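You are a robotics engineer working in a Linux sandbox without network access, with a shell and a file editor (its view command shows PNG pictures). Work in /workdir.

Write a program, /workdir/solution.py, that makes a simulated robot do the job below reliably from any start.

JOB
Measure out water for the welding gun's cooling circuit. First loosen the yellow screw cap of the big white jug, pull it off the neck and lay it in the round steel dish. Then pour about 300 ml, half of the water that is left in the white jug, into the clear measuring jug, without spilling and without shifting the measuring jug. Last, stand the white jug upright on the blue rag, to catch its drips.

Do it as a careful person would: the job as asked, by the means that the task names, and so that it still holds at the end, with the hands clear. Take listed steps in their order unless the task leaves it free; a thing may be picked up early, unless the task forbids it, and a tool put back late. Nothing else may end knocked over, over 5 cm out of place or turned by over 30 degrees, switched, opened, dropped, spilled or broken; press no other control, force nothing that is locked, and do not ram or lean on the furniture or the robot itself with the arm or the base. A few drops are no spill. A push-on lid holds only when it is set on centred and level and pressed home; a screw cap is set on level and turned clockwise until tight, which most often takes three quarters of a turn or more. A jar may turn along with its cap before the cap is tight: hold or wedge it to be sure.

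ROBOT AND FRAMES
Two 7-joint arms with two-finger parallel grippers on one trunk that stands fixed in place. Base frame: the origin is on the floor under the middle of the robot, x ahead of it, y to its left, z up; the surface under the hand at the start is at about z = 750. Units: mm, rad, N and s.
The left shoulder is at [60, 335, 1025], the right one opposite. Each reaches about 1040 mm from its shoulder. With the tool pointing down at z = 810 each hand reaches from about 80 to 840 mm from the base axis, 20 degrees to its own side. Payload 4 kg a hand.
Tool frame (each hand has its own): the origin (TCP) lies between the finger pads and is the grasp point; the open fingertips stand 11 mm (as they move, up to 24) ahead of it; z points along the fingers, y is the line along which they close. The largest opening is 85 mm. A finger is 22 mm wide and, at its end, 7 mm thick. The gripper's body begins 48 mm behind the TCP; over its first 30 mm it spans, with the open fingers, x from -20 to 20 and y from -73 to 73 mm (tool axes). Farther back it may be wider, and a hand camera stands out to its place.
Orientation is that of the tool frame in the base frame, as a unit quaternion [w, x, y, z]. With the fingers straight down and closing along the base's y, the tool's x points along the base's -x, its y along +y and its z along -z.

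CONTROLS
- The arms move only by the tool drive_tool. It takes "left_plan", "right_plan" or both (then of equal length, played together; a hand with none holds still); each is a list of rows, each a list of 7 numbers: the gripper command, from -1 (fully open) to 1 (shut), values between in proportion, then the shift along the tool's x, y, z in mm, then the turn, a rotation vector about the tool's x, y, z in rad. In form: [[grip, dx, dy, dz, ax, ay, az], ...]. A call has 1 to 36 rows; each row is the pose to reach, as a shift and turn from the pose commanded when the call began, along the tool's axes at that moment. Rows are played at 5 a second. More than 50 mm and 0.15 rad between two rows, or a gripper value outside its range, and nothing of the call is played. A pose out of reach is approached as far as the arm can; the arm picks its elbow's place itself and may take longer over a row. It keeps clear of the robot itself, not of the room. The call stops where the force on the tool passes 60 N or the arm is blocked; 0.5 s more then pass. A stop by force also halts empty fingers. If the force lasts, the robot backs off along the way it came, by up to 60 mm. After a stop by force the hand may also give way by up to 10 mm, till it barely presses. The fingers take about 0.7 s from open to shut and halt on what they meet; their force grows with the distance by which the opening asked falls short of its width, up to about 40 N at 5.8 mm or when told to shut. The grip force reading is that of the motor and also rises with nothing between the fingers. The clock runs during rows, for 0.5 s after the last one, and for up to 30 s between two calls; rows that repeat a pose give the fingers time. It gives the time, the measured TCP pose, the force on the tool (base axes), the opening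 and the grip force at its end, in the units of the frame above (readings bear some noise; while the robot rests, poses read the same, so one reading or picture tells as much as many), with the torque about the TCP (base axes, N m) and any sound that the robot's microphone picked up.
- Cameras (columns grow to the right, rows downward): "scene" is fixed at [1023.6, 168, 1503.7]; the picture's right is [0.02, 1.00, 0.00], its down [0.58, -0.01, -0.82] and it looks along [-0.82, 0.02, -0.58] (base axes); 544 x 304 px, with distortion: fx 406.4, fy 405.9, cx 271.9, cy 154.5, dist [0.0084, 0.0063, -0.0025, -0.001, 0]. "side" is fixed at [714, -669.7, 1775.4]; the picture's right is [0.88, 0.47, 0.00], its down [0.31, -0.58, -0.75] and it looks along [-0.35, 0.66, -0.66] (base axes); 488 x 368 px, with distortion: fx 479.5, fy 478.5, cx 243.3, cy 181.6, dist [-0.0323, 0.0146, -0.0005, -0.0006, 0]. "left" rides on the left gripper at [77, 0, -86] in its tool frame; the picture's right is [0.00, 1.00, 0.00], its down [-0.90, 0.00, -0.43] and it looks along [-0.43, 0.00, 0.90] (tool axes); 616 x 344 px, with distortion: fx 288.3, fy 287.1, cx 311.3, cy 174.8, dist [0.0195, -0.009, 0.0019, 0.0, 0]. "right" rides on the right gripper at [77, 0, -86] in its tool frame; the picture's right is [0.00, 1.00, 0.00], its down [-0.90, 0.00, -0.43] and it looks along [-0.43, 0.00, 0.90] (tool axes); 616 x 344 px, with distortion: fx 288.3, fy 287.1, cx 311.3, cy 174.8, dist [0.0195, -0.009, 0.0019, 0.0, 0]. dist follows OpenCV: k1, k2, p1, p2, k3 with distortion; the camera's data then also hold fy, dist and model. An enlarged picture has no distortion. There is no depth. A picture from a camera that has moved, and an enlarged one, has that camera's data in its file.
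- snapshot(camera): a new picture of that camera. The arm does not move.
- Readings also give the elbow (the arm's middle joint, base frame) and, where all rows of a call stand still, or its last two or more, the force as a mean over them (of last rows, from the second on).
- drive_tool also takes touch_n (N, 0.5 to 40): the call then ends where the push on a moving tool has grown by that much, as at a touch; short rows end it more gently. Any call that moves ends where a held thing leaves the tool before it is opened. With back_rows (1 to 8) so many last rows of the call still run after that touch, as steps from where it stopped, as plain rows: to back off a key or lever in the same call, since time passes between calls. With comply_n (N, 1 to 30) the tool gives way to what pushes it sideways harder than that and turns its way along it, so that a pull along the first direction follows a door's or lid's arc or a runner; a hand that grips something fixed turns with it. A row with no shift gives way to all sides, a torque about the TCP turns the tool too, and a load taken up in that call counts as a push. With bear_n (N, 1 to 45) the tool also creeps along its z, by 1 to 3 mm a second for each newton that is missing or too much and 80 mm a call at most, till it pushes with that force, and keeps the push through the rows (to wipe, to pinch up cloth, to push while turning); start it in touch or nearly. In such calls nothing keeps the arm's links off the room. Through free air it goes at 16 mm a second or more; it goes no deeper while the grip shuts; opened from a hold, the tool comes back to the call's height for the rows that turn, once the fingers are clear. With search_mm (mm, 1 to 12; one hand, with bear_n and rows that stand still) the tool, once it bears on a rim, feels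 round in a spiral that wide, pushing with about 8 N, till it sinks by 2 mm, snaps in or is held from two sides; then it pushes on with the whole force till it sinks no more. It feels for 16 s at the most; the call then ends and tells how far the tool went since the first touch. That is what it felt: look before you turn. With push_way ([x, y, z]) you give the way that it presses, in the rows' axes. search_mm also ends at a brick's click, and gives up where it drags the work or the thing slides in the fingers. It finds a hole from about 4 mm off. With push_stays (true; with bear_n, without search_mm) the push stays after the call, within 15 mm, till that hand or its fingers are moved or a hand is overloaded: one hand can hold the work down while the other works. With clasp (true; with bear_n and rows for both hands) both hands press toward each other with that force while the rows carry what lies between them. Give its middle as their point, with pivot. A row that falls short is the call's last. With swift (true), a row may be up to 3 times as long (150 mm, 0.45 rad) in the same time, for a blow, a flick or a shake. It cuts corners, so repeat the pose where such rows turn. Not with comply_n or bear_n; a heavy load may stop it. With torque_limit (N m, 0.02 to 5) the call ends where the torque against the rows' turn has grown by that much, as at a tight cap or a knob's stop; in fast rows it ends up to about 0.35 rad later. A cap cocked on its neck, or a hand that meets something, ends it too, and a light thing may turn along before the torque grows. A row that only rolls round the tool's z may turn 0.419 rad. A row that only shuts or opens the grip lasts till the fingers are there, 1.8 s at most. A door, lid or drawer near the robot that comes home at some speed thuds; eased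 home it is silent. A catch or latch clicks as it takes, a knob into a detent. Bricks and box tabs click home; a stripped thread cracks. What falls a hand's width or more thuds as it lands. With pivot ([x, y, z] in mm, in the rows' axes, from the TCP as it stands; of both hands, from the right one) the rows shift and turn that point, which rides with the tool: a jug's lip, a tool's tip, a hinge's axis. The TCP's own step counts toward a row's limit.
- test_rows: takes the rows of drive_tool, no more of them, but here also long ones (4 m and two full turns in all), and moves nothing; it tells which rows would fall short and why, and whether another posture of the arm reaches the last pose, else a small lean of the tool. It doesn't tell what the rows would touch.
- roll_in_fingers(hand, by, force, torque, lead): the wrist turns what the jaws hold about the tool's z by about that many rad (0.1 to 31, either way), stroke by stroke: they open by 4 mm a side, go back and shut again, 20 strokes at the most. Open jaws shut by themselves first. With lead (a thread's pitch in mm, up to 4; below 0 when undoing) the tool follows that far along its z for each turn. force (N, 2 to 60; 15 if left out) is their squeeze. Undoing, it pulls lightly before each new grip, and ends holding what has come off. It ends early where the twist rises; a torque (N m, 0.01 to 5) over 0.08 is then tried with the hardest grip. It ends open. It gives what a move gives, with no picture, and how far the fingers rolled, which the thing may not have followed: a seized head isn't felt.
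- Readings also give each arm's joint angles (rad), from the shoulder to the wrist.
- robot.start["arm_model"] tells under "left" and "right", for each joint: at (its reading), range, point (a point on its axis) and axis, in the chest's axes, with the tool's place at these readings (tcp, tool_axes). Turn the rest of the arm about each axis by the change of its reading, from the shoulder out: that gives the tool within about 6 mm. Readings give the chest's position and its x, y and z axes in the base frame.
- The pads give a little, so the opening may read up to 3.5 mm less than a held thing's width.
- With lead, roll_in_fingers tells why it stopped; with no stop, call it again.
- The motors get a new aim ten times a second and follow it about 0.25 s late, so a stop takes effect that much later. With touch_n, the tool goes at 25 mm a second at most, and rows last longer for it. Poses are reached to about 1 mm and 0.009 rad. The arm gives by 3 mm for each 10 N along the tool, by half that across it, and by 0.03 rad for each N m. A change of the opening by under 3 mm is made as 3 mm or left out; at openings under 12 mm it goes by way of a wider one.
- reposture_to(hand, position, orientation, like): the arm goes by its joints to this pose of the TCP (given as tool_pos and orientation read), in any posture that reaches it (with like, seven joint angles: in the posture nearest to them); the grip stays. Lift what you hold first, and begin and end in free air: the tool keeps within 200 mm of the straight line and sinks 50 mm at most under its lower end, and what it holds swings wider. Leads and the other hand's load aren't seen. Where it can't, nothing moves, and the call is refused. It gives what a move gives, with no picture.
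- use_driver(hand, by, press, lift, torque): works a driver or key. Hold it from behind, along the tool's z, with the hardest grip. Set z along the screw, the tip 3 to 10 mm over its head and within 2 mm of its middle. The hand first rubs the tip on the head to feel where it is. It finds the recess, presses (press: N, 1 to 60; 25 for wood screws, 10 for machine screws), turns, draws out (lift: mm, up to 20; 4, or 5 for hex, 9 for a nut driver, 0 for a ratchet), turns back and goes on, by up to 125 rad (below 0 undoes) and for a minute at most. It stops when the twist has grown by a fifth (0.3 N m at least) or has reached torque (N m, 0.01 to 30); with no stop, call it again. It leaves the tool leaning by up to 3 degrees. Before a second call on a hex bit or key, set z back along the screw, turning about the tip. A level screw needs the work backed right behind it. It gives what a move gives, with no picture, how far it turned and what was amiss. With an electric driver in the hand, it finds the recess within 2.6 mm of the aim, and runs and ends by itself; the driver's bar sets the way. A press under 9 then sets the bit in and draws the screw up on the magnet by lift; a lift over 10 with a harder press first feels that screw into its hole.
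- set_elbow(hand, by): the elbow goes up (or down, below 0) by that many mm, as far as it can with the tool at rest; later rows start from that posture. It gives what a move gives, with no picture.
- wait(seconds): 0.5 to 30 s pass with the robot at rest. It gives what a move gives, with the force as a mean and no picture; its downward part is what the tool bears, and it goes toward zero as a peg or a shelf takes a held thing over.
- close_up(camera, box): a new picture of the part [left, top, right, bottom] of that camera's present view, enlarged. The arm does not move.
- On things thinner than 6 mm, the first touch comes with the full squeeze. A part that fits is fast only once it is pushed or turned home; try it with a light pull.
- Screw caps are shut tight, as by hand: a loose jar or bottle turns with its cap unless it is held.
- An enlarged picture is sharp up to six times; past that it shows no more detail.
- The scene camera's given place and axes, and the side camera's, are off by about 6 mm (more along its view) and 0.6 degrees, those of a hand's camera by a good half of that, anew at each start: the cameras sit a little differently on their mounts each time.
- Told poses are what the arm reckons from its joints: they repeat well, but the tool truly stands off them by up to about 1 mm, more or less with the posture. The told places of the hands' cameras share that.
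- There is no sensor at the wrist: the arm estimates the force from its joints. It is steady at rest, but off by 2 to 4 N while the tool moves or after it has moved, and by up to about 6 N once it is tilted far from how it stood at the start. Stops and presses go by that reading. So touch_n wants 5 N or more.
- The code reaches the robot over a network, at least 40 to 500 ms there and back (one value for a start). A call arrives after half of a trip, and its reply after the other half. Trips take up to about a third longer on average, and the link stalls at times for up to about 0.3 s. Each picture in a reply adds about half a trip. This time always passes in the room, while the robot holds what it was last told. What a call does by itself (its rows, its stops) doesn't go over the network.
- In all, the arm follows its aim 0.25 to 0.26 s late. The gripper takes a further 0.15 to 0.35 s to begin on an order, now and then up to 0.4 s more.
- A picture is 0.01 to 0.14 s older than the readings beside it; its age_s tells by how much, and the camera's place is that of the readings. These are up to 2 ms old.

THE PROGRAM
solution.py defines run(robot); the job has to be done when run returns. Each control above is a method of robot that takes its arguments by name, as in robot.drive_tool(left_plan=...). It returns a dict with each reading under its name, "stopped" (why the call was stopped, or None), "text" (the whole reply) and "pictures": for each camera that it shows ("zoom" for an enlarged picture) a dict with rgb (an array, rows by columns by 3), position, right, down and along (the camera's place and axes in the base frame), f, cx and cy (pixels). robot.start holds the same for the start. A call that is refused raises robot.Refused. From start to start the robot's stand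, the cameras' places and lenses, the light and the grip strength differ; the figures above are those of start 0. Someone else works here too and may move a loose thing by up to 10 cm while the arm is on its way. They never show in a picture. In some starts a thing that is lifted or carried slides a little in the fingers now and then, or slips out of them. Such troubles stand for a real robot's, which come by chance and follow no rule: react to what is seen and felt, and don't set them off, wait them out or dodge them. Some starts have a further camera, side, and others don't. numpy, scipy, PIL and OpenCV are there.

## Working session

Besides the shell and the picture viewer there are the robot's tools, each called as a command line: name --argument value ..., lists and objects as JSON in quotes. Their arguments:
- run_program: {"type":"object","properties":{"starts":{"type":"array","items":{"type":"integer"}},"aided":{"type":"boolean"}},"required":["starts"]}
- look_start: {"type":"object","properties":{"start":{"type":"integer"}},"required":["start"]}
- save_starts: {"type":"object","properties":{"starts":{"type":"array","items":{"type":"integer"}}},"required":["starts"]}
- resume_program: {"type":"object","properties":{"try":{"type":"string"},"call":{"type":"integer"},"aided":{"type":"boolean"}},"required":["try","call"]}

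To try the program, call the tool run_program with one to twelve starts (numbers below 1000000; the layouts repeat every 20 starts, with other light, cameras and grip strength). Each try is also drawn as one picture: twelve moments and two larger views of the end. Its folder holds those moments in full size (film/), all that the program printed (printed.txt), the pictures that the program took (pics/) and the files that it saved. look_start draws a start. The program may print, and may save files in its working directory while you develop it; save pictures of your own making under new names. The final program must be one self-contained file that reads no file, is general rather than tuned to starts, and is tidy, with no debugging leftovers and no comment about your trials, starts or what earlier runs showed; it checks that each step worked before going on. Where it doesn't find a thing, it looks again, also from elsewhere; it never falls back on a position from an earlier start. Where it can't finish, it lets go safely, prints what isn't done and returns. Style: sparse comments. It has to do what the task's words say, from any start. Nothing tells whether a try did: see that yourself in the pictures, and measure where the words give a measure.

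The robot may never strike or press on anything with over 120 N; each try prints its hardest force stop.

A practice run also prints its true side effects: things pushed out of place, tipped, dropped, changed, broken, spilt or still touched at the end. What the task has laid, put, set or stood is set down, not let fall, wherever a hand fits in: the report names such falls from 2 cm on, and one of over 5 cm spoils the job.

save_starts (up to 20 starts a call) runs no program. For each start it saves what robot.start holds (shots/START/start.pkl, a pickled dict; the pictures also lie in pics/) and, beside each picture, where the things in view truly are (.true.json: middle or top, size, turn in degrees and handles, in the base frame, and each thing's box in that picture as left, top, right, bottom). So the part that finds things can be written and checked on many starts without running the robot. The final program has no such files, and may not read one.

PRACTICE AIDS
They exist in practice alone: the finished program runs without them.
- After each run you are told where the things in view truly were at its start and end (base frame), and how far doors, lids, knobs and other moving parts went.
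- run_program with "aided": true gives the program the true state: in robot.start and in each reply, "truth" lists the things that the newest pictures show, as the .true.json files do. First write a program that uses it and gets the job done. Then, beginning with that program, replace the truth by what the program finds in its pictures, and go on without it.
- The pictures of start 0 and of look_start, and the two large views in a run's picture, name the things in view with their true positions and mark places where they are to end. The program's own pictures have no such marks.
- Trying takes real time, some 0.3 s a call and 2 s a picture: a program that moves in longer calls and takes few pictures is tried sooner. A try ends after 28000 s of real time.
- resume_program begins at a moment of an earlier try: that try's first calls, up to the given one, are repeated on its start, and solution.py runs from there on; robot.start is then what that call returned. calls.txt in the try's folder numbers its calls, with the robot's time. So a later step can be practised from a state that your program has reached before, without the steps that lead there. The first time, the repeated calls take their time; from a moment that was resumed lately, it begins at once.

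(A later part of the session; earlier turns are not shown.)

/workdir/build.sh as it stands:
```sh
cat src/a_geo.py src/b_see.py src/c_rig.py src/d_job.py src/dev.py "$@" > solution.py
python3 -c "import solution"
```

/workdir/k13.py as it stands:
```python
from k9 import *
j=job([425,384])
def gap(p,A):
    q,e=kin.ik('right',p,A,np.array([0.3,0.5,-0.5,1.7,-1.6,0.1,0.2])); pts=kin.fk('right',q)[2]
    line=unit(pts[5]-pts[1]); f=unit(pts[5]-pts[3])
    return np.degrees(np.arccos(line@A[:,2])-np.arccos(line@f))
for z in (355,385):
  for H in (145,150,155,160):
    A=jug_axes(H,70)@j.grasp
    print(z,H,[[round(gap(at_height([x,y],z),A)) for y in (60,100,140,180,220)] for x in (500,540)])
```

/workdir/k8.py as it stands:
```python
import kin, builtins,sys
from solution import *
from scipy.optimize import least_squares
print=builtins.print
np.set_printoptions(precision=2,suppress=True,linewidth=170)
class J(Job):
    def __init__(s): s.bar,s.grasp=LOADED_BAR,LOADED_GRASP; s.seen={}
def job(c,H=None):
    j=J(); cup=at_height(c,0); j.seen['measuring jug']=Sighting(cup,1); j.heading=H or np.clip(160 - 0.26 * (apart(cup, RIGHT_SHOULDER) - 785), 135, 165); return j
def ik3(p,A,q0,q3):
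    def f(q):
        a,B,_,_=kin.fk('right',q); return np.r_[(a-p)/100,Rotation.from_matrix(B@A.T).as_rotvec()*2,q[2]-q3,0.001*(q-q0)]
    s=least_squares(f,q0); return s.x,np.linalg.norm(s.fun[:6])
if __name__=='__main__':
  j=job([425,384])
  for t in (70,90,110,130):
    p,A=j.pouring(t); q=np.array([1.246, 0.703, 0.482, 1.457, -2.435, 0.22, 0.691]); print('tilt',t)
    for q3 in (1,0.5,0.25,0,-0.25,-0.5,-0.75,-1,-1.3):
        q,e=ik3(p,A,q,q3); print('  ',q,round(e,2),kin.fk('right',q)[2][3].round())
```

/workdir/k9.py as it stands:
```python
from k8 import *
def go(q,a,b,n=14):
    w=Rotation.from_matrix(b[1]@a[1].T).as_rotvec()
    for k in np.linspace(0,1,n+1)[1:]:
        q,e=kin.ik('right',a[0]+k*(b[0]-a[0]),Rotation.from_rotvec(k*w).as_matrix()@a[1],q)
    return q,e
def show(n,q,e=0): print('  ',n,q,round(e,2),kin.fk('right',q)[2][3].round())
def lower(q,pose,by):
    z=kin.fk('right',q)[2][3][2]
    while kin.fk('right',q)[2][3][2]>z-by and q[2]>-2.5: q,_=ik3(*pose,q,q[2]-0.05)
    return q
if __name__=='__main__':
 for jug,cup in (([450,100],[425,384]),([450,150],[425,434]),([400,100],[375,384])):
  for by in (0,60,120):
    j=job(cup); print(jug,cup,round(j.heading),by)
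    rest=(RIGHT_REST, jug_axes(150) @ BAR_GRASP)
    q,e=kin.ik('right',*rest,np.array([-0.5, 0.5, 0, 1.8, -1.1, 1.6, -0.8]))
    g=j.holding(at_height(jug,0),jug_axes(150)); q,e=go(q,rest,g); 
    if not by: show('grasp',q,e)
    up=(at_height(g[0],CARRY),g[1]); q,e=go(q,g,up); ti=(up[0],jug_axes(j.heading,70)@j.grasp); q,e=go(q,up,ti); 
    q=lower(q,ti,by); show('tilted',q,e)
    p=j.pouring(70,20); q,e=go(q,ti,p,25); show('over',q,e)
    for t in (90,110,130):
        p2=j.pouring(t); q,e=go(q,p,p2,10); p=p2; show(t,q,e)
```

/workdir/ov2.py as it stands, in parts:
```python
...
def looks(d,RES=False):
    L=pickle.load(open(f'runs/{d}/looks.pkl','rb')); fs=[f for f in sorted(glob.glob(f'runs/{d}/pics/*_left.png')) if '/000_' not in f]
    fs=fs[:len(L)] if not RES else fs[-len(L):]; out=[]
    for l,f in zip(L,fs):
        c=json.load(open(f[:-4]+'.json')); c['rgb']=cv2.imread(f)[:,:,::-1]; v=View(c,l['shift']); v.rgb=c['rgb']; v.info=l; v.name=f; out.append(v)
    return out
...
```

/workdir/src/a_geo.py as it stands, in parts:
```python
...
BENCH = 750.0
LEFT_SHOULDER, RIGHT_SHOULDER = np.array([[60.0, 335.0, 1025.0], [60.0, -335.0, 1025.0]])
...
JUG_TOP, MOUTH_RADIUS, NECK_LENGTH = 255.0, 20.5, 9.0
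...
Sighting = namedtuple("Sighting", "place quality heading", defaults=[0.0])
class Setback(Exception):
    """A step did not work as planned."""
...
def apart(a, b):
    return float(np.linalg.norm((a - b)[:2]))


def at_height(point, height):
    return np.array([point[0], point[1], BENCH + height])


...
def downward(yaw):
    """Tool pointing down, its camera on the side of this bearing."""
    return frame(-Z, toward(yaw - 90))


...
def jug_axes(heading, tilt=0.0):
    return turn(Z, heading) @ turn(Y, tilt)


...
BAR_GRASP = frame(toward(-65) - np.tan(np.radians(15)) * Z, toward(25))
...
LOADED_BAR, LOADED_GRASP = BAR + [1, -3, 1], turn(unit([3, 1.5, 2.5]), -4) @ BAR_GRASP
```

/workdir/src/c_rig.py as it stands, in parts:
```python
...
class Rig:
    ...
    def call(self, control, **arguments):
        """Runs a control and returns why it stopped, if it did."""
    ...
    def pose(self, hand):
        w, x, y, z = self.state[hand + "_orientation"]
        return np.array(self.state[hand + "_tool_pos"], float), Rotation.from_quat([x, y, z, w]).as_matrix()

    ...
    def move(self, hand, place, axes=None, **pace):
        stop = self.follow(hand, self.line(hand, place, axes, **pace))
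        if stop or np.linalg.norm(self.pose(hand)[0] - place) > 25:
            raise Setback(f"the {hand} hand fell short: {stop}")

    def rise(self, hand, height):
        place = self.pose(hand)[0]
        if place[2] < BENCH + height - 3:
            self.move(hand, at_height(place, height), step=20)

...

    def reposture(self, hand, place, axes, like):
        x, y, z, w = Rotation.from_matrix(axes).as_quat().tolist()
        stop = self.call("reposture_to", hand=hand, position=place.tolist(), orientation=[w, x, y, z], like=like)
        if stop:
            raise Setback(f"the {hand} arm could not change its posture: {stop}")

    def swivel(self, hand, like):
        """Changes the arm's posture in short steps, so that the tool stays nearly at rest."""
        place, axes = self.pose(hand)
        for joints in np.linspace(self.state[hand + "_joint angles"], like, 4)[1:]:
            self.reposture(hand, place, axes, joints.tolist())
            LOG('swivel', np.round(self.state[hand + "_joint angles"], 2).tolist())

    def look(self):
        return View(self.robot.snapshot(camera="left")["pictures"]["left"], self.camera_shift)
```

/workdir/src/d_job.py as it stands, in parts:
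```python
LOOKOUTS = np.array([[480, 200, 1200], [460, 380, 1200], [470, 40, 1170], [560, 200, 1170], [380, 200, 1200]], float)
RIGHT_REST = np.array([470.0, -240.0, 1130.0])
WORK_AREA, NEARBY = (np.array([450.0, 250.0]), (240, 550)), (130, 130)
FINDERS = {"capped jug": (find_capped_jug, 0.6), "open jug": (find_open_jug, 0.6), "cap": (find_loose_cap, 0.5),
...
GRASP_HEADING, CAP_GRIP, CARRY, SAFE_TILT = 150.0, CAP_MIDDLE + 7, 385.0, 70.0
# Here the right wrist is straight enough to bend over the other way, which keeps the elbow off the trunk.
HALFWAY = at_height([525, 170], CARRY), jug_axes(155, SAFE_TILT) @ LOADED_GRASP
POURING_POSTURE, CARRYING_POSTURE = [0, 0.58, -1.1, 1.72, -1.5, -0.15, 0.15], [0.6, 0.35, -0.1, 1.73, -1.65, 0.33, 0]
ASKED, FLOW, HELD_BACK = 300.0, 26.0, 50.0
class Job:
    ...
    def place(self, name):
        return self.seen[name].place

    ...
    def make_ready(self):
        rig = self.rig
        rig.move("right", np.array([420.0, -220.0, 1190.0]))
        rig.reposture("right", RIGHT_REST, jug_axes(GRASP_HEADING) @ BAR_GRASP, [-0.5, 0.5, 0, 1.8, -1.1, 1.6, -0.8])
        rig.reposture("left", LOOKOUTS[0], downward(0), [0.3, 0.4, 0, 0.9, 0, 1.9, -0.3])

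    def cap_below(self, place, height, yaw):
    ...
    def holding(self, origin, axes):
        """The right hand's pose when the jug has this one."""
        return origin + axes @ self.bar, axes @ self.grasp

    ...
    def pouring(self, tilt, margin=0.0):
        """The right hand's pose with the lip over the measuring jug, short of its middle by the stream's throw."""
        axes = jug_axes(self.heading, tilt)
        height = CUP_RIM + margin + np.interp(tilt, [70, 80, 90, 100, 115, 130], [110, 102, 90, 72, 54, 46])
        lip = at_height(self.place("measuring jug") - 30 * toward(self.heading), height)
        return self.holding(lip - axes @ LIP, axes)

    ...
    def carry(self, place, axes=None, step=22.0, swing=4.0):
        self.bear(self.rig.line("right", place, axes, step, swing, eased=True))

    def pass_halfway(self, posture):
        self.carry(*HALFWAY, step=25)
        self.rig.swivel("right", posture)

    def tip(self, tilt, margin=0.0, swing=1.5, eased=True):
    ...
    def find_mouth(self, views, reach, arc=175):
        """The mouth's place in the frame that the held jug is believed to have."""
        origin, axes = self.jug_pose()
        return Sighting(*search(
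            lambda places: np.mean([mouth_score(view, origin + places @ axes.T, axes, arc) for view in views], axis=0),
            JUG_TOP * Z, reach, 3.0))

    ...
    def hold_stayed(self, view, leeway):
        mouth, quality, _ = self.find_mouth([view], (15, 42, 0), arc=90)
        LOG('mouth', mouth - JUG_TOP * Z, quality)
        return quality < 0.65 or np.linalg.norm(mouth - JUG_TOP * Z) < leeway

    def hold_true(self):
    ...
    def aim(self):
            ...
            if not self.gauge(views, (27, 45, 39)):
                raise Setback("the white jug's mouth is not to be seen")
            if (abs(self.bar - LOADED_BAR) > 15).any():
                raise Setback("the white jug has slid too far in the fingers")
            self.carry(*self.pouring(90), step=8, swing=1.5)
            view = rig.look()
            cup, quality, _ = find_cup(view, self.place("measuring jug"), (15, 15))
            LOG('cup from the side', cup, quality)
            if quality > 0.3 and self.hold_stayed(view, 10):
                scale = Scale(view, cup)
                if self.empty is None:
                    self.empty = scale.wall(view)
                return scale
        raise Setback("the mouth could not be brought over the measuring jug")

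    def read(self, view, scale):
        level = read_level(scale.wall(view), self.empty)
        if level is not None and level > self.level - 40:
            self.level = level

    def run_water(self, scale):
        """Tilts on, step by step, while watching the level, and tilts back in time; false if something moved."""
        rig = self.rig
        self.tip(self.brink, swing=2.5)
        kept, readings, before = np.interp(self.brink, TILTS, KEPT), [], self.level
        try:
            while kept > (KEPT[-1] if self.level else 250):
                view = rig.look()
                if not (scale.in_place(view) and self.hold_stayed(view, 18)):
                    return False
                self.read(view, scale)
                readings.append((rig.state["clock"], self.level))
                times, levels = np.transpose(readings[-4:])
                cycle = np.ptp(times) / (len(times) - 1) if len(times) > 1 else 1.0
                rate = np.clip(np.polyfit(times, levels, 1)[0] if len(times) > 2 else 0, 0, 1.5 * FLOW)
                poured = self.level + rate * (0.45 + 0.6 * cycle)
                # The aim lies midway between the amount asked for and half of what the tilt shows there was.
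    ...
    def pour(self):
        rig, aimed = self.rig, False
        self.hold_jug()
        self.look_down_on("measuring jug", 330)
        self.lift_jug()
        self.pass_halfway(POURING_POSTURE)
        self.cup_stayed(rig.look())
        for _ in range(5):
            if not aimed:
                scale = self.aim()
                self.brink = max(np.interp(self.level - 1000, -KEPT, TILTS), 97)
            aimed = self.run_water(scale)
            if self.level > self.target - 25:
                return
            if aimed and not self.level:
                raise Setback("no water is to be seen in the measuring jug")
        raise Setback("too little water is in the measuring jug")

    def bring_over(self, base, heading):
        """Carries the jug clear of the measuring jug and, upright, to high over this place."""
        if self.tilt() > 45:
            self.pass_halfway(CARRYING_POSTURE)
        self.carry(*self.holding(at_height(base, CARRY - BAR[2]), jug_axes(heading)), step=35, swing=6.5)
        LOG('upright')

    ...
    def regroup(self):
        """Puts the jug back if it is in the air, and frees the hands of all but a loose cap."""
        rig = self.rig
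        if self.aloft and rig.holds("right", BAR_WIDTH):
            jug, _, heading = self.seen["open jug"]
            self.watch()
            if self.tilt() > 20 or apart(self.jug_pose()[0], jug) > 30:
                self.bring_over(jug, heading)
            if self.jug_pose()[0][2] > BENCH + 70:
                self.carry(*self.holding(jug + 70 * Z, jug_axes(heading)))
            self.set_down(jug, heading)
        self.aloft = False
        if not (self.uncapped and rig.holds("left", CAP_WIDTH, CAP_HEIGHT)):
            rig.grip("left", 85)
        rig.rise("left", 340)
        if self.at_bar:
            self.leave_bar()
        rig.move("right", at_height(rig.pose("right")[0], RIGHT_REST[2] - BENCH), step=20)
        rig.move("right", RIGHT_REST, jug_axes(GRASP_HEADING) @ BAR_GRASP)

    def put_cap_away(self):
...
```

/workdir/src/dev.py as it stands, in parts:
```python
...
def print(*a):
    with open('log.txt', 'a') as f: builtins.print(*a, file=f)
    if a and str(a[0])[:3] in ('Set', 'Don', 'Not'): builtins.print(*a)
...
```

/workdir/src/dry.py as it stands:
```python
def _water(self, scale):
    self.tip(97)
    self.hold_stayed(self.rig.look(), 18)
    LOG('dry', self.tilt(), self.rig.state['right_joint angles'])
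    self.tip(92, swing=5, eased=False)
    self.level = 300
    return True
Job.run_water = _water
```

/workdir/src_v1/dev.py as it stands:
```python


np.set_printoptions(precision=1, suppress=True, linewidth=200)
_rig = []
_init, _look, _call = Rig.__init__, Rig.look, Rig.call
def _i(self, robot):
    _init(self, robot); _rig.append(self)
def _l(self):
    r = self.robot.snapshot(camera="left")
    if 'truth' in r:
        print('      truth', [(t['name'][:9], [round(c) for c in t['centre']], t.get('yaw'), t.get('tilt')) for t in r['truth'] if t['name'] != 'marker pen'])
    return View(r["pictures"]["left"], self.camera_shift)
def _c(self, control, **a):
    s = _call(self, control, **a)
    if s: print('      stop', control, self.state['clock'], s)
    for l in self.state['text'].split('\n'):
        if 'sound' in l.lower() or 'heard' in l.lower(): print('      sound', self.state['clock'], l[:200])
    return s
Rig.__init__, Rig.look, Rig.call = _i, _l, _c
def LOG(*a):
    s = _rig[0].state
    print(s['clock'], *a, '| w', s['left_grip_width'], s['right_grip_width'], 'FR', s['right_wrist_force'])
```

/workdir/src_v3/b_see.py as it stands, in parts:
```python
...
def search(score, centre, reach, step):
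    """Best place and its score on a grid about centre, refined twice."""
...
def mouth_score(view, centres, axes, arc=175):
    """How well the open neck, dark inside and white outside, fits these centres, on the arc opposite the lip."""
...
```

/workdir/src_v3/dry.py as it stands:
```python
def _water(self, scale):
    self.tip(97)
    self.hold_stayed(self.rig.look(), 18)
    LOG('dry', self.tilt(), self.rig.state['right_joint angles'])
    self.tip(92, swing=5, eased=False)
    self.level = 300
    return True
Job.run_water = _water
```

View /workdir/v/b.png

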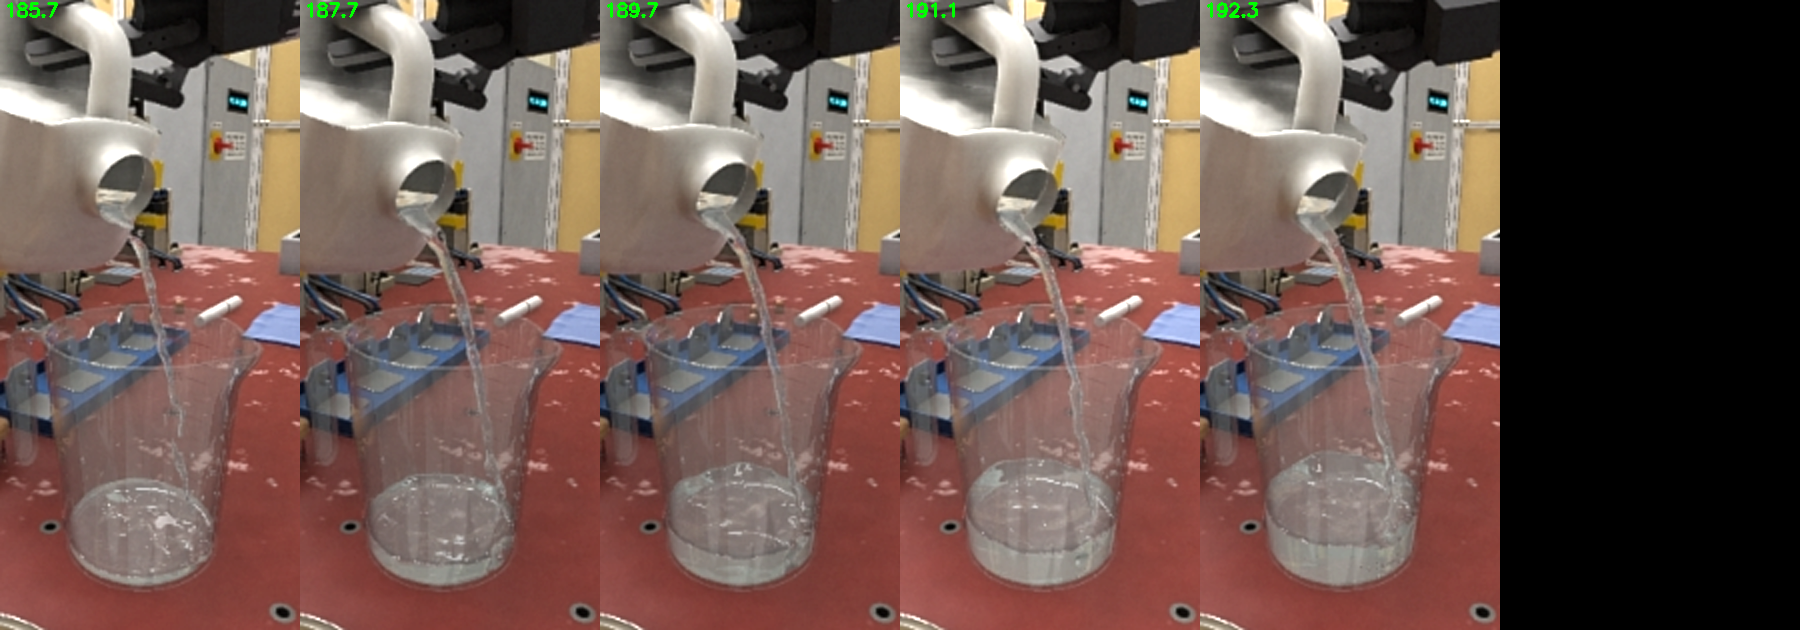

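```bash
cd /workdir; awk '$2>140 && $2<149' runs/022_start7/calls.txt | tr '\n' ';'
cat > src/x1.py <<'E'
def run(robot):
    import builtins
    j = Job(robot); rig = j.rig; rig.grips['right'] = 1.0
    def show(n):
        s = rig.state; builtins.print(n, s['clock'], np.round(s['right_joint angles'], 2).tolist(), np.round(s['right_elbow']).tolist(), s['stopped'])
    show('half')
    A = [0.04, 0.5, -0.9, 1.72, -1.18, -0.01, -0.26]
    for like in (A, [0.41,0.40,-0.37,1.73,-1.5,0.22,-0.09], A, CARRYING_POSTURE, POURING_POSTURE, CARRYING_POSTURE, A, [0.2,0.42,-0.65,1.72,-1.57,0.12,0.05]):
        try: rig.reposture('right', *rig.pose('right'), like); show(like)
        except Setback as e: builtins.print(like, e)
E
sh build.sh src/x1.py
cat > t14.py <<'E'
from ov2 import *
def LOG(*a): pass
d=sys.argv[1]
for v in looks(d):
    p,R=v.info['right']; bar,g=v.info['hold']; A=R@g.T; o=p-A@bar
    tilt=np.degrees(np.arccos(A[2,2]))
    if tilt<109: continue
    f=lambda reach: search(lambda P: mouth_score(v,o+P@A.T,A,90),JUG_TOP*Z,reach,3.0)
    a,b=f((15,42,0)),f((6,9,0))
    print(v.info['clock'],round(tilt),a[0]-JUG_TOP*Z,round(a[1],2),b[0]-JUG_TOP*Z,round(b[1],2))
E
python3 t14.py 022_start7
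```

```text
45 142.0 s drive_tool;46 144.2 s reposture_to;47 145.6 s reposture_to;48 147.2 s reposture_to;49 147.5 s snapshot;50 148.7 s drive_tool;184.4 110 [-0.3  6.3  0. ] 0.82 [-0.3  6.3  0. ] 0.82
185.7 111 [0. 6. 0.] 0.81 [0. 6. 0.] 0.81
187.7 112 [0.3 5.3 0. ] 0.75 [0.3 5.3 0. ] 0.75
189.7 113 [0.  5.7 0. ] 0.75 [0.  5.7 0. ] 0.75
191.1 116 [1. 6. 0.] 0.72 [1. 6. 0.] 0.72
192.3 118 [13.7 24.7  0. ] 0.74 [0.3 5.3 0. ] 0.62
217.7 110 [1.7 5.  0. ] 0.88 [1.7 5.  0. ] 0.88
219.0 110 [1.3 6.  0. ] 0.85 [1.3 6.  0. ] 0.85
220.2 111 [0.7 1.  0. ] 0.9 [0.7 1.  0. ] 0.9
221.5 113 [1.  4.3 0. ] 0.91 [1.  4.3 0. ] 0.91
222.8 114 [0.7 1.  0. ] 0.86 [0.7 1.  0. ] 0.86
224.2 115 [ 1.3 17.   0. ] 0.96 [-0.3 13.   0. ] 0.87
225.5 117 [ 1.3 18.3  0. ] 0.92 [ 1. 13.  0.] 0.62
251.0 109 [2.  5.3 0. ] 0.9 [2.  5.3 0. ] 0.9
252.3 110 [0.7 5.  0. ] 0.92 [0.7 5.  0. ] 0.92
253.5 111 [1.3 5.7 0. ] 0.92 [1.3 5.7 0. ] 0.92
254.8 113 [1.7 4.7 0. ] 0.92 [1.7 4.7 0. ] 0.92
256.0 113 [2.3 6.  0. ] 0.87 [2.3 6.  0. ] 0.87
257.3 115 [1.7 5.  0. ] 0.77 [1.7 5.  0. ] 0.77
258.5 117 [1.7 5.3 0. ] 0.7 [1.7 5.3 0. ] 0.7
259.8 118 [2.7 4.7 0. ] 0.65 [2.7 4.7 0. ] 0.65
261.2 119 [2. 4. 0.] 0.63 [2. 4. 0.] 0.63
262.4 120 [1.  3.3 0. ] 0.69 [1.  3.3 0. ] 0.69
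```

resume_program --try "022_start7" --call 48 --aided true

```text
start 7: the program ran to its end; ended at 167 s after 9 calls; force stops 0; side effects: water jug tipped; water jug is still touched; picture: runs/024_start7/film.png
truly, at the start (base frame, mm): deionised water jug middle [450.0, 100.0, 884.0], turned -90.0 degrees; measuring jug middle [445.0, 380.0, 822.0], turned 0.0 degrees; shop rag middle [413.0, -142.0, 753.0], its own corners [[316.0, -48.0, 753.0], [317.0, -233.0, 753.0], [503.0, -233.0, 755.0], [503.0, -48.0, 753.0]], 100% lying open; lid middle [450.0, 100.0, 1010.0], turned -90.0 degrees; marker pen middle [568.0, -140.0, 759.0], turned -95.0 degrees; reinforcing bracket middle [610.0, 42.0, 775.0], turned -83.0 degrees; worn electrode cap middle [630.0, -35.0, 761.0], turned -90.0 degrees
truly, at the end (base frame, mm): deionised water jug middle [526.0, 170.0, 1063.0], turned -28.0 degrees; measuring jug middle [445.0, 380.0, 822.0], turned 0.0 degrees; shop rag middle [413.0, -142.0, 753.0], its own corners [[316.0, -48.0, 753.0], [317.0, -233.0, 753.0], [503.0, -233.0, 755.0], [503.0, -48.0, 753.0]], 100% lying open; lid middle [423.0, 578.0, 775.0], turned -77.0 degrees; parts dish middle [420.0, 580.0, 771.0], turned -90.0 degrees; blue air valve middle [465.0, 805.0, 832.0], turned to 0.0 degrees (shut 0.0, open 90.0); wire brush middle [575.0, 470.0, 770.0], turned -86.0 degrees; green cooling water valve middle [560.0, 805.0, 832.0], turned to 0.0 degrees (shut 0.0, open 90.0); reinforcing bracket middle [610.0, 186.0, 775.0], turned -96.0 degrees; reinforcing bracket middle [606.0, 114.0, 775.0], turned -88.0 degrees; reinforcing bracket middle [606.0, 258.0, 775.0], turned -86.0 degrees; blue bracket tray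 middle [610.0, 150.0, 759.0], turned -90.0 degrees; reinforcing bracket middle [610.0, 42.0, 775.0], turned -83.0 degrees; worn electrode cap middle [630.0, -35.0, 761.0], turned -90.0 degrees
truly, parts that move: clamp switch turns from 0 (shut) to 60 (open) degrees: 0 at the start, 0 to 0 on the way, 0 at the end; blue reset button slides from 0 (shut) to 4 (open) mm: -0 at the start, -0 to -0 on the way, -0 at the end; yellow toggle lever turns from 0 (shut) to 60 (open) degrees: -0.1 at the start, -0.1 to -0.1 on the way, -0.1 at the end; green cooling water valve turns from 0 (shut) to 90 (open) degrees: 0 at the start, 0 to 0 on the way, 0 at the end; blue air valve turns from 0 (shut) to 90 (open) degrees: 0 at the start, 0 to 0 on the way, 0 at the end
half 147.2 [-0.04, 0.57, -1.07, 1.71, -1.56, -0.12, 0.18] [283.0, -347.0, 1381.0] None
[0.04, 0.5, -0.9, 1.72, -1.18, -0.01, -0.26] 149.6 [0.05, 0.49, -0.89, 1.72, -1.43, -0.01, -0.02] [255.0, -327.0, 1398.0] None
[0.41, 0.4, -0.37, 1.73, -1.5, 0.22, -0.09] 151.6 [0.37, 0.38, -0.4, 1.73, -1.59, 0.22, 0.0] [204.0, -280.0, 1417.0] None
[0.04, 0.5, -0.9, 1.72, -1.18, -0.01, -0.26] 154.0 [0.09, 0.47, -0.82, 1.71, -0.87, 0.03, -0.6] [247.0, -320.0, 1402.0] None
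[0.6, 0.35, -0.1, 1.73, -1.65, 0.33, 0] the right arm could not change its posture: refused: it found no way there; nothing moved
[0, 0.58, -1.1, 1.72, -1.5, -0.15, 0.15] 159.1 [-0.05, 0.59, -1.11, 1.7, -1.64, -0.16, 0.28] [289.0, -350.0, 1378.0] None
[0.6, 0.35, -0.1, 1.73, -1.65, 0.33, 0] 162.5 [0.58, 0.35, -0.11, 1.72, -1.56, 0.31, -0.09] [183.0, -256.0, 1420.0] None
[0.04, 0.5, -0.9, 1.72, -1.18, -0.01, -0.26] 165.0 [0.21, 0.42, -0.64, 1.7, -1.21, 0.11, -0.32] [226.0, -302.0, 1410.0] None
[0.2, 0.42, -0.65, 1.72, -1.57, 0.12, 0.05] 166.6 [0.35, 0.38, -0.43, 1.7, -1.39, 0.2, -0.19] [207.0, -282.0, 1416.0] None
```

```bash
cd /workdir; sh build.sh; cat > k15.py <<'E'
from k9 import *
exec(open('k13.py').read().split('for z in')[0])
j=job([425,384])
for W in (([500,20],385,160),([480,20],365,165),([460,40],355,170),([500,60],355,165),([520,0],385,155)):
    W1=at_height(W[0],W[1]),jug_axes(W[2],70)@LOADED_GRASP
    print(W,'gap',[round(gap(HALFWAY[0]+k*(W1[0]-HALFWAY[0]),jug_axes(155+k*(W[2]-155),70)@LOADED_GRASP)) for k in (0,.25,.5,.75,1)])
    for q in ([0.04,0.5,-0.9,1.72,-1.18,-0.01,-0.26],[-0.08,0.63,-1.19,1.72,-1.48,-0.21,0.16],[-0.15,0.75,-1.4,1.72,-1.45,-0.35,0.2],[0.04,0.5,-0.9,1.72,-0.8,-0.01,-0.6]):
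        q,e=go(np.array(q),HALFWAY,W1,25); a=q
        g=j.holding(at_height([413,-142],385-160),jug_axes(170))
        q,e=go(q,W1,g,25); p2=(at_height(g[0],160),g[1]); q,e=go(q,g,p2); print('   ',a,q,kin.fk('right',q)[2][3].round())
E
python3 k15.py
```

```text
([500, 20], 385, 160) gap [0, 0, 2, 4, 8]
    [-0.65  0.46 -1.26  1.94 -1.11  0.3  -0.12] [-0.65  1.16 -0.7   1.64 -0.64  1.19 -0.78] [ 362. -567. 1197.]
    [-0.66  0.89 -1.74  1.94 -1.87 -0.36  0.84] [-0.86  1.89 -1.79  1.63 -2.49 -1.17  1.22] [ 313. -641.  897.]
    [-0.65  0.92 -1.77  1.94 -1.81 -0.41  0.8 ] [-0.85  1.91 -1.82  1.63 -2.46 -1.18  1.2 ] [ 313. -638.  889.]
    [-0.69  0.56 -1.41  1.94 -0.72  0.19 -0.46] [-0.72  1.23 -0.85  1.63 -0.5   1.12 -0.9 ] [ 352. -596. 1169.]
([480, 20], 365, 165) gap [0, 0, 2, 5, 9]
    [-0.67  0.54 -1.31  1.98 -1.04  0.3  -0.08] [-0.66  1.17 -0.72  1.64 -0.63  1.18 -0.79] [ 361. -570. 1194.]
    [-0.66  0.99 -1.77  1.98 -1.88 -0.39  0.95] [-0.86  1.89 -1.78  1.63 -2.5  -1.16  1.23] [ 313. -642.  899.]
    [-0.65  1.01 -1.79  1.98 -1.84 -0.42  0.92] [-0.85  1.9  -1.81  1.63 -2.48 -1.17  1.21] [ 313. -640.  893.]
    [-0.69  0.64 -1.43  1.98 -0.66  0.2  -0.42] [-0.72  1.24 -0.87  1.63 -0.49  1.11 -0.91] [ 352. -598. 1167.]
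([460, 40], 355, 170) gap [0, 0, 2, 5, 10]
    [-0.6   0.58 -1.29  1.98 -1.01  0.32 -0.05] [-0.65  1.16 -0.71  1.64 -0.63  1.18 -0.79] [ 362. -569. 1195.]
    [-0.6   1.04 -1.78  1.98 -1.9  -0.41  1.02] [-0.86  1.89 -1.78  1.63 -2.5  -1.16  1.23] [ 313. -642.  900.]
    [-0.59  1.07 -1.8   1.98 -1.87 -0.44  0.99] [-0.85  1.9  -1.8   1.63 -2.48 -1.17  1.21] [ 313. -640.  894.]
    [-0.63  0.68 -1.42  1.98 -0.64  0.22 -0.39] [-0.72  1.24 -0.86  1.63 -0.49  1.11 -0.91] [ 352. -598. 1167.]
([500, 60], 355, 165) gap [0, 0, 1, 3, 6]
    [-0.48  0.6  -1.22  1.91 -1.04  0.21 -0.08] [-0.64  1.15 -0.68  1.64 -0.66  1.2  -0.77] [ 364. -563. 1200.]
    [-0.53  0.95 -1.64  1.91 -1.83 -0.32  0.89] [-0.86  1.89 -1.78  1.63 -2.5  -1.16  1.23] [ 313. -642.  899.]
    [-0.52  0.98 -1.67  1.91 -1.78 -0.36  0.86] [-0.85  1.9  -1.81  1.63 -2.48 -1.17  1.21] [ 313. -640.  893.]
    [-0.51  0.67 -1.32  1.91 -0.66  0.14 -0.43] [-0.71  1.23 -0.84  1.63 -0.51  1.12 -0.89] [ 353. -594. 1172.]
([520, 0], 385, 155) gap [0, 0, 1, 3, 5]
    [-0.7   0.47 -1.31  1.96 -1.11  0.22 -0.14] [-0.66  1.17 -0.72  1.64 -0.63  1.18 -0.79] [ 361. -571. 1194.]
    [-0.71  0.82 -1.69  1.95 -1.82 -0.3   0.74] [-0.86  1.9  -1.79  1.63 -2.49 -1.17  1.22] [ 313. -641.  897.]
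    [-0.7   0.86 -1.72  1.96 -1.76 -0.35  0.69] [-0.85  1.91 -1.82  1.63 -2.46 -1.18  1.2 ] [ 313. -638.  889.]
    [-0.72  0.55 -1.41  1.95 -0.72  0.13 -0.49] [-0.72  1.23 -0.86  1.63 -0.5   1.11 -0.9 ] [ 352. -597. 1168.]
```

```bash
cd /workdir; cat > src/x1.py <<'E'
def run(robot):
    import builtins
    j = Job(robot); rig = j.rig; rig.grips['right'] = 1.0
    j.bar, j.grasp = LOADED_BAR, LOADED_GRASP
    def show(n):
        s = rig.state; print(n, s['clock'], np.round(s['right_joint angles'], 2).tolist(), s['stopped'])
    def rp(n, like, pose=None):
        try: rig.reposture('right', *(pose or HALFWAY), like); show(n); return True
        except Setback as e: print(n, 'REFUSED'); return False
    C = [0.4, 0.37, -0.35, 1.73, -1.63, 0.24, 0.05]
    for cup in ([425, 384], [425, 434], [375, 384], [425, 384], [425, 434], [375, 384]):
        cup = at_height(cup, 0); j.seen['measuring jug'] = Sighting(cup, 1); j.heading = np.clip(160 - 0.26 * (apart(cup, RIGHT_SHOULDER) - 785), 135, 165)
        rig.move('right', *j.pouring(75, 40)); rig.move('right', *HALFWAY); show('half')
        rp('C', C) or rp('C again', C) or rp('C up', C, (HALFWAY[0] + 15 * Z, HALFWAY[1]))
        rp('P', POURING_POSTURE)
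    for q5 in (-0.6, -0.9, -1.2, -2.0, -2.3):
        rp('A', [0.05, 0.49, -0.89, 1.72, q5, -0.01, -1.44 - q5])
        rp('C', C) or rp('C again', C) or rp('C up', C, (HALFWAY[0] + 15 * Z, HALFWAY[1])) or (rp('P', POURING_POSTURE), rp('C', C))
E
sh build.sh src/x1.py
```

```text
(no output)
```

resume_program --try "022_start7" --call 48 --aided true

```text
start 7: the program ran to its end; ended at 245 s after 49 calls; force stops 0; side effects: water jug tipped; water jug is still touched; picture: runs/025_start7/film.png
truly, at the start (base frame, mm): deionised water jug middle [450.0, 100.0, 884.0], turned -90.0 degrees; measuring jug middle [445.0, 380.0, 822.0], turned 0.0 degrees; shop rag middle [413.0, -142.0, 753.0], its own corners [[316.0, -48.0, 753.0], [317.0, -233.0, 753.0], [503.0, -233.0, 755.0], [503.0, -48.0, 753.0]], 100% lying open; lid middle [450.0, 100.0, 1010.0], turned -90.0 degrees; marker pen middle [568.0, -140.0, 759.0], turned -95.0 degrees; reinforcing bracket middle [610.0, 42.0, 775.0], turned -83.0 degrees; worn electrode cap middle [630.0, -35.0, 761.0], turned -90.0 degrees
truly, at the end (base frame, mm): deionised water jug middle [529.0, 166.0, 1056.0], turned -5.0 degrees; measuring jug middle [445.0, 380.0, 822.0], turned 0.0 degrees; shop rag middle [413.0, -142.0, 753.0], its own corners [[316.0, -48.0, 753.0], [317.0, -233.0, 753.0], [503.0, -233.0, 755.0], [503.0, -48.0, 753.0]], 100% lying open; lid middle [423.0, 578.0, 775.0], turned -77.0 degrees; parts dish middle [420.0, 580.0, 771.0], turned -90.0 degrees; blue air valve middle [465.0, 805.0, 832.0], turned to 0.0 degrees (shut 0.0, open 90.0); wire brush middle [575.0, 470.0, 770.0], turned -86.0 degrees; green cooling water valve middle [560.0,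 805.0, 832.0], turned to 0.0 degrees (shut 0.0, open 90.0); reinforcing bracket middle [610.0, 186.0, 775.0], turned -96.0 degrees; reinforcing bracket middle [606.0, 114.0, 775.0], turned -88.0 degrees; reinforcing bracket middle [606.0, 258.0, 775.0], turned -86.0 degrees; blue bracket tray middle [610.0, 150.0, 759.0], turned -90.0 degrees; reinforcing bracket middle [610.0, 42.0, 775.0], turned -83.0 degrees; worn electrode cap middle [630.0, -35.0, 761.0], turned -90.0 degrees
truly, parts that move: blue air valve turns from 0 (shut) to 90 (open) degrees: 0 at the start, 0 to 0 on the way, 0 at the end; green cooling water valve turns from 0 (shut) to 90 (open) degrees: 0 at the start, 0 to 0 on the way, 0 at the end
```

```bash
cd /workdir; grep -v "  T " runs/025_start7/log.txt | cut -c1-120
```

```text
half 151.6 [-0.03, 0.57, -1.07, 1.72, -1.5, -0.12, 0.13] None
C 155.1 [0.4, 0.37, -0.35, 1.73, -1.64, 0.25, 0.04] None
P 157.7 [-0.04, 0.56, -1.06, 1.72, -1.53, -0.1, 0.15] None
half 162.0 [-0.05, 0.59, -1.11, 1.71, -1.53, -0.14, 0.18] None
C 164.8 [0.4, 0.37, -0.36, 1.73, -1.61, 0.25, 0.01] None
P 167.4 [-0.03, 0.56, -1.05, 1.71, -1.55, -0.1, 0.17] None
half 171.0 [-0.02, 0.55, -1.03, 1.72, -1.42, -0.09, 0.02] None
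C 173.7 [0.39, 0.37, -0.36, 1.73, -1.62, 0.24, 0.02] None
P 176.3 [-0.03, 0.56, -1.05, 1.72, -1.51, -0.1, 0.12] None
half 180.5 [-0.04, 0.57, -1.07, 1.72, -1.49, -0.11, 0.13] None
C 183.9 [0.4, 0.37, -0.36, 1.73, -1.66, 0.24, 0.05] None
P 186.6 [-0.04, 0.56, -1.06, 1.72, -1.46, -0.1, 0.08] None
half 190.9 [-0.04, 0.57, -1.08, 1.72, -1.52, -0.12, 0.16] None
C 193.7 [0.4, 0.37, -0.36, 1.73, -1.63, 0.23, 0.04] None
P 196.3 [-0.03, 0.56, -1.05, 1.72, -1.54, -0.1, 0.16] None
half 199.9 [-0.03, 0.56, -1.06, 1.72, -1.51, -0.11, 0.14] None
C 202.6 [0.4, 0.37, -0.35, 1.73, -1.63, 0.24, 0.03] None
P 205.3 [-0.04, 0.56, -1.06, 1.71, -1.57, -0.1, 0.19] None
A 209.0 [0.04, 0.5, -0.9, 1.72, -1.06, -0.0, -0.39] None
      stop reposture_to 210.4 refused: it found no way there; nothing moved
C REFUSED
      stop reposture_to 211.8 refused: it found no way there; nothing moved
C again REFUSED
      stop reposture_to 213.3 refused: it found no way there; nothing moved
C up REFUSED
P 215.7 [-0.03, 0.56, -1.05, 1.72, -1.47, -0.11, 0.09] None
C 218.4 [0.4, 0.37, -0.35, 1.73, -1.61, 0.24, 0.01] None
      stop reposture_to 219.8 refused: it found no way there; nothing moved
A REFUSED
C 220.7 [0.39, 0.37, -0.36, 1.73, -1.64, 0.25, 0.04] None
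A 223.0 [0.04, 0.5, -0.92, 1.72, -1.3, -0.02, -0.14] None
C 225.2 [0.4, 0.37, -0.36, 1.73, -1.64, 0.24, 0.04] None
A 228.0 [0.05, 0.5, -0.9, 1.72, -1.99, 0.0, 0.55] None
C 230.6 [0.38, 0.37, -0.37, 1.73, -1.65, 0.24, 0.05] None
A 233.7 [0.05, 0.5, -0.89, 1.71, -2.62, -0.01, 1.17] None
      stop reposture_to 235.1 refused: it found no way there; nothing moved
C REFUSED
      stop reposture_to 236.5 refused: it found no way there; nothing moved
C again REFUSED
      stop reposture_to 237.9 refused: it found no way there; nothing moved
C up REFUSED
P 241.9 [-0.04, 0.56, -1.06, 1.71, -1.61, -0.1, 0.22] None
C 244.7 [0.4, 0.37, -0.35, 1.74, -1.67, 0.24, 0.07] None
```

```bash
cd /workdir; python3 - <<'E'
p='src/d_job.py'; s=open(p).read()
def rep(a,b):
    global s
    assert s.count(a)==1,(s.count(a),a)
    s=s.replace(a,b)
rep('''POURING_POSTURE, CARRYING_POSTURE = [0, 0.58, -1.1, 1.72, -1.5, -0.15, 0.15], [0.6, 0.35, -0.1, 1.73, -1.65, 0.33, 0]''',
'''POURING_POSTURE = [0.0, 0.58, -1.1, 1.72, -1.5, -0.15, 0.15]
CARRYING_POSTURE = [0.4, 0.37, -0.35, 1.73, -1.63, 0.24, 0.05]''')
rep('''    def pass_halfway(self, posture):
        self.carry(*HALFWAY, step=25)
        self.rig.swivel("right", posture)
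''','''    def pass_halfway(self, before, after):
        self.carry(*HALFWAY, step=25)
        for _ in range(2):
            self.rig.reposture("right", *HALFWAY, before)
            LOG('before', self.rig.state['right_joint angles'])
            if self.rig.reposture("right", *HALFWAY, after):
                LOG('after', self.rig.state['right_joint angles'])
                return
        raise Setback("the right arm could not change its posture")
''')
rep('self.pass_halfway(POURING_POSTURE)','self.pass_halfway(CARRYING_POSTURE, POURING_POSTURE)')
rep('self.pass_halfway(CARRYING_POSTURE)','self.pass_halfway(POURING_POSTURE, CARRYING_POSTURE)')
rep('''        rig.reposture("right", RIGHT_REST, jug_axes(GRASP_HEADING) @ BAR_GRASP, [-0.5, 0.5, 0, 1.8, -1.1, 1.6, -0.8])
        rig.reposture("left", LOOKOUTS[0], downward(0), [0.3, 0.4, 0, 0.9, 0, 1.9, -0.3])
''','''        if not (rig.reposture("right", *RIGHT_REST, [-0.5, 0.5, 0, 1.8, -1.1, 1.6, -0.8])
                and rig.reposture("left", LOOKOUTS[0], downward(0), [0.3, 0.4, 0, 0.9, 0, 1.9, -0.3])):
            raise Setback("the arms could not take their postures")
''')
rep('''RIGHT_REST = np.array([470.0, -240.0, 1130.0])
''','')
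rep('''# Here the right wrist''','''RIGHT_REST = at_height([470, -240], 380), jug_axes(GRASP_HEADING) @ BAR_GRASP
# Here the right wrist''')
rep('''        rig.move("right", at_height(rig.pose("right")[0], RIGHT_REST[2] - BENCH), step=20)
        rig.move("right", RIGHT_REST, jug_axes(GRASP_HEADING) @ BAR_GRASP)
''','''        rig.rise("right", 380)
        rig.move("right", *RIGHT_REST)
''')
rep('''        mouth, quality, _ = self.find_mouth([view], (15, 42, 0), arc=90)
        LOG('mouth', mouth - JUG_TOP * Z, quality)
        return quality < 0.65 or np.linalg.norm(mouth - JUG_TOP * Z) < leeway
''','''        """False if the mouth fits plainly better beyond this sideways leeway than within it."""
        near, far = (self.find_mouth([view], reach, arc=90) for reach in ((6, leeway, 0), (15, 42, 0)))
        LOG('mouth', near.place - JUG_TOP * Z, near.quality, far.place - JUG_TOP * Z, far.quality)
        return far.quality < max(0.5, near.quality + 0.2)
''')
rep('self.hold_stayed(view, 10)','self.hold_stayed(view, 6)')
rep('self.hold_stayed(view, 18)','self.hold_stayed(view, 12)')
open(p,'w').write(s)
p='src/c_rig.py'; s=open(p).read()
i=s.index('    def reposture('); k=s.index('    def look(')
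s=s[:i]+'''    def reposture(self, hand, place, axes, like):
        """Goes to a pose in the posture nearest to these joint angles; false if that fails."""
        x, y, z, w = Rotation.from_matrix(axes).as_quat().tolist()
        return not self.call("reposture_to", hand=hand, position=place.tolist(), orientation=[w, x, y, z], like=like)

'''+s[k:]
open(p,'w').write(s)
s=open('src/dry.py').read().replace('rig.look(), 18','rig.look(), 12'); open('src/dry.py','w').write(s)
E
sh build.sh src/dry.py
```

```text
(no output)
```

run_program --starts '[12,9,17]' --aided true

```text
start 12: the program ran to its end; ended at 212 s after 83 calls; force stops 0; side effects: none; picture: runs/026_start12/film.png
truly, at the start (base frame, mm): deionised water jug middle [450.0, 100.0, 884.0], turned -90.0 degrees; measuring jug middle [445.0, 380.0, 822.0], turned 0.0 degrees; shop rag middle [413.0, -142.0, 753.0], its own corners [[316.0, -48.0, 753.0], [317.0, -233.0, 753.0], [503.0, -233.0, 755.0], [503.0, -48.0, 753.0]], 100% lying open; lid middle [450.0, 100.0, 1010.0], turned -90.0 degrees; marker pen middle [568.0, -140.0, 759.0], turned -95.0 degrees; worn electrode cap middle [630.0, -125.0, 761.0], turned -90.0 degrees; worn electrode cap middle [630.0, -35.0, 761.0], turned -90.0 degrees; worn electrode cap middle [650.0, -80.0, 761.0], turned -90.0 degrees; reinforcing bracket middle [610.0, 42.0, 775.0], turned -83.0 degrees; reinforcing bracket middle [606.0, 114.0, 775.0], turned -88.0 degrees
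truly, at the end (base frame, mm): deionised water jug middle [417.0, -139.0, 888.0], turned 1.0 degrees; measuring jug middle [445.0, 380.0, 822.0], turned 0.0 degrees; shop rag middle [410.0, -142.0, 753.0], its own corners [[314.0, -47.0, 753.0], [315.0, -233.0, 753.0], [501.0, -233.0, 755.0], [500.0, -48.0, 753.0]], 100% lying open; marker pen middle [568.0, -140.0, 759.0], turned -95.0 degrees; worn electrode cap middle [630.0, -125.0, 761.0], turned -90.0 degrees; worn electrode cap middle [650.0, -80.0, 761.0], turned -90.0 degrees; worn electrode cap middle [630.0, -35.0, 761.0], turned -90.0 degrees; clamp switch middle [441.0, -530.0, 839.0], turned to 0.0 degrees (shut 0.0, open 60.0); blue reset button middle [355.0, -530.0, 834.0], slid to -0.0 (shut 0.0, open 4.0); reinforcing bracket middle [610.0, 42.0, 775.0], turned -83.0 degrees; weld switch middle [441.0, -605.0, 839.0], turned to 0.0 degrees (shut 0.0, open 60.0); reinforcing bracket middle [606.0, 114.0, 775.0], turned -88.0 degrees; zero count button middle [355.0, -605.0, 834.0], slid to -0.0 (shut 0.0, open 4.0); blue bracket tray middle [610.0, 150.0, 759.0], turned -90.0 degrees
truly, parts that move: clamp switch turns from 0 (shut) to 60 (open) degrees: 0 at the start, 0 to 0 on the way, 0 at the end; blue reset button slides from 0 (shut) to 4 (open) mm: -0 at the start, -0 to -0 on the way, -0 at the end; yellow toggle lever turns from 0 (shut) to 60 (open) degrees: -0.1 at the start, -0.1 to -0.1 on the way, -0.1 at the end; blue air valve turns from 0 (shut) to 90 (open) degrees: 0 at the start, 0 to 0 on the way, 0 at the end; weld switch turns from 0 (shut) to 60 (open) degrees: 0 at the start, 0 to 0 on the way, 0 at the end; zero count button slides from 0 (shut) to 4 (open) mm: -0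 at the start, -0 to -0 on the way, -0 at the end
Done, with about 300 ml in the measuring jug.

start 9: the program ran to its end; ended at 206 s after 82 calls; force stops 0; side effects: none; picture: runs/026_start9/film.png
truly, at the start (base frame, mm): deionised water jug middle [450.0, 150.0, 884.0], turned -90.0 degrees; measuring jug middle [445.0, 430.0, 822.0], turned 0.0 degrees; shop rag middle [413.0, -92.0, 753.0], its own corners [[316.0, 2.0, 753.0], [317.0, -183.0, 753.0], [503.0, -183.0, 755.0], [503.0, 2.0, 753.0]], 100% lying open; lid middle [450.0, 150.0, 1010.0], turned -90.0 degrees; marker pen middle [568.0, -90.0, 759.0], turned -95.0 degrees; reinforcing bracket middle [610.0, 92.0, 775.0], turned -83.0 degrees; worn electrode cap middle [630.0, 15.0, 761.0], turned -90.0 degrees; wire brush middle [575.0, 520.0, 770.0], turned -86.0 degrees; worn electrode cap middle [630.0, -75.0, 761.0], turned -90.0 degrees; worn electrode cap middle [650.0, -30.0, 761.0], turned -90.0 degrees; reinforcing bracket middle [606.0, 308.0, 775.0], turned -86.0 degrees; reinforcing bracket middle [606.0, 164.0, 775.0], turned -88.0 degrees
truly, at the end (base frame, mm): deionised water jug middle [415.0, -95.0, 888.0], turned -1.0 degrees; measuring jug middle [445.0, 430.0, 822.0], turned 0.0 degrees; shop rag middle [411.0, -94.0, 753.0], its own corners [[318.0, 4.0, 753.0], [312.0, -181.0, 753.0], [498.0, -188.0, 755.0], [504.0, -3.0, 753.0]], 100% lying open; marker pen middle [568.0, -90.0, 759.0], turned -95.0 degrees; worn electrode cap middle [630.0, -75.0, 761.0], turned -90.0 degrees; worn electrode cap middle [650.0, -30.0, 761.0], turned -90.0 degrees; clamp switch middle [441.0, -480.0, 839.0], turned to 0.0 degrees (shut 0.0, open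 60.0); blue reset button middle [355.0, -480.0, 834.0], slid to -0.0 (shut 0.0, open 4.0); reinforcing bracket middle [610.0, 92.0, 775.0], turned -83.0 degrees; weld switch middle [441.0, -555.0, 839.0], turned to 0.0 degrees (shut 0.0, open 60.0); zero count button middle [355.0, -555.0, 834.0], slid to -0.0 (shut 0.0, open 4.0); reinforcing bracket middle [606.0, 164.0, 775.0], turned -88.0 degrees; program dial middle [441.0, -630.0, 839.0], turned to 0.0 degrees (shut 0.0, open 90.0)
truly, parts that move: clamp switch turns from 0 (shut) to 60 (open) degrees: 0 at the start, 0 to 0 on the way, 0 at the end; blue reset button slides from 0 (shut) to 4 (open) mm: -0 at the start, -0 to -0 on the way, -0 at the end; weld switch turns from 0 (shut) to 60 (open) degrees: 0 at the start, 0 to 0 on the way, 0 at the end; zero count button slides from 0 (shut) to 4 (open) mm: -0 at the start, -0 to -0 on the way, -0 at the end; yellow toggle lever turns from 0 (shut) to 60 (open) degrees: -0.1 at the start, -0.1 to -0.1 on the way, -0.1 at the end; blue air valve turns from 0 (shut) to 90 (open) degrees: 0 at the start, 0 to 0 on the way, 0 at the end; program dial turns from 0 (shut) to 90 (open) degrees: 0 at the start, 0 to 0 on the way, 0 at the end
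Done, with about 300 ml in the measuring jug.

start 17: the program ran to its end; ended at 214 s after 82 calls; force stops 0; side effects: none; picture: runs/026_start17/film.png
truly, at the start (base frame, mm): deionised water jug middle [400.0, 100.0, 884.0], turned -90.0 degrees; measuring jug middle [395.0, 380.0, 822.0], turned 0.0 degrees; shop rag middle [363.0, -142.0, 753.0], its own corners [[266.0, -48.0, 753.0], [267.0, -233.0, 753.0], [453.0, -233.0, 755.0], [453.0, -48.0, 753.0]], 100% lying open; lid middle [400.0, 100.0, 1010.0], turned -90.0 degrees
truly, at the end (base frame, mm): deionised water jug middle [365.0, -144.0, 888.0], turned 4.0 degrees; measuring jug middle [395.0, 380.0, 822.0], turned 0.0 degrees; shop rag middle [360.0, -141.0, 753.0], its own corners [[263.0, -47.0, 753.0], [265.0, -232.0, 753.0], [451.0, -232.0, 755.0], [449.0, -47.0, 753.0]], 100% lying open; marker pen middle [518.0, -140.0, 759.0], turned -95.0 degrees; worn electrode cap middle [580.0, -125.0, 761.0], turned -90.0 degrees; worn electrode cap middle [600.0, -80.0, 761.0], turned -90.0 degrees; worn electrode cap middle [580.0, -35.0, 761.0], turned -90.0 degrees; clamp switch middle [391.0, -530.0, 839.0], turned to 0.0 degrees (shut 0.0, open 60.0); blue reset button middle [305.0, -530.0, 834.0], slid to -0.0 (shut 0.0, open 4.0); reinforcing bracket middle [560.0, 42.0, 775.0], turned -83.0 degrees; weld switch middle [391.0, -605.0, 839.0], turned to 0.0 degrees (shut 0.0, open 60.0); zero count button middle [305.0, -605.0, 834.0], slid to -0.0 (shut 0.0, open 4.0); reinforcing bracket middle [556.0, 114.0, 775.0], turned -88.0 degrees; program dial middle [391.0, -680.0, 839.0], turned to 0.0 degrees (shut 0.0, open 90.0)
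truly, parts that move: clamp switch turns from 0 (shut) to 60 (open) degrees: 0 at the start, 0 to 0 on the way, 0 at the end; blue reset button slides from 0 (shut) to 4 (open) mm: -0 at the start, -0 to -0 on the way, -0 at the end; green cooling water valve turns from 0 (shut) to 90 (open) degrees: 0 at the start, 0 to 0 on the way, 0 at the end; blue air valve turns from 0 (shut) to 90 (open) degrees: 0 at the start, 0 to 0 on the way, 0 at the end; yellow toggle lever turns from 0 (shut) to 60 (open) degrees: -0.1 at the start, -0.1 to -0.1 on the way, -0.1 at the end; weld switch turns from 0 (shut) to 60 (open) degrees: 0 at the start, 0 to 0 on the way, 0 at the end; zero count button slides from 0 (shut) to 4 (open) mm: -0 at the start, -0 to -0 on the way, -0 at the end; program dial turns from 0 (shut) to 90 (open) degrees: 0 at the start, 0 to 0 on the way, 0 at the end
Done, with about 300 ml in the measuring jug.
```

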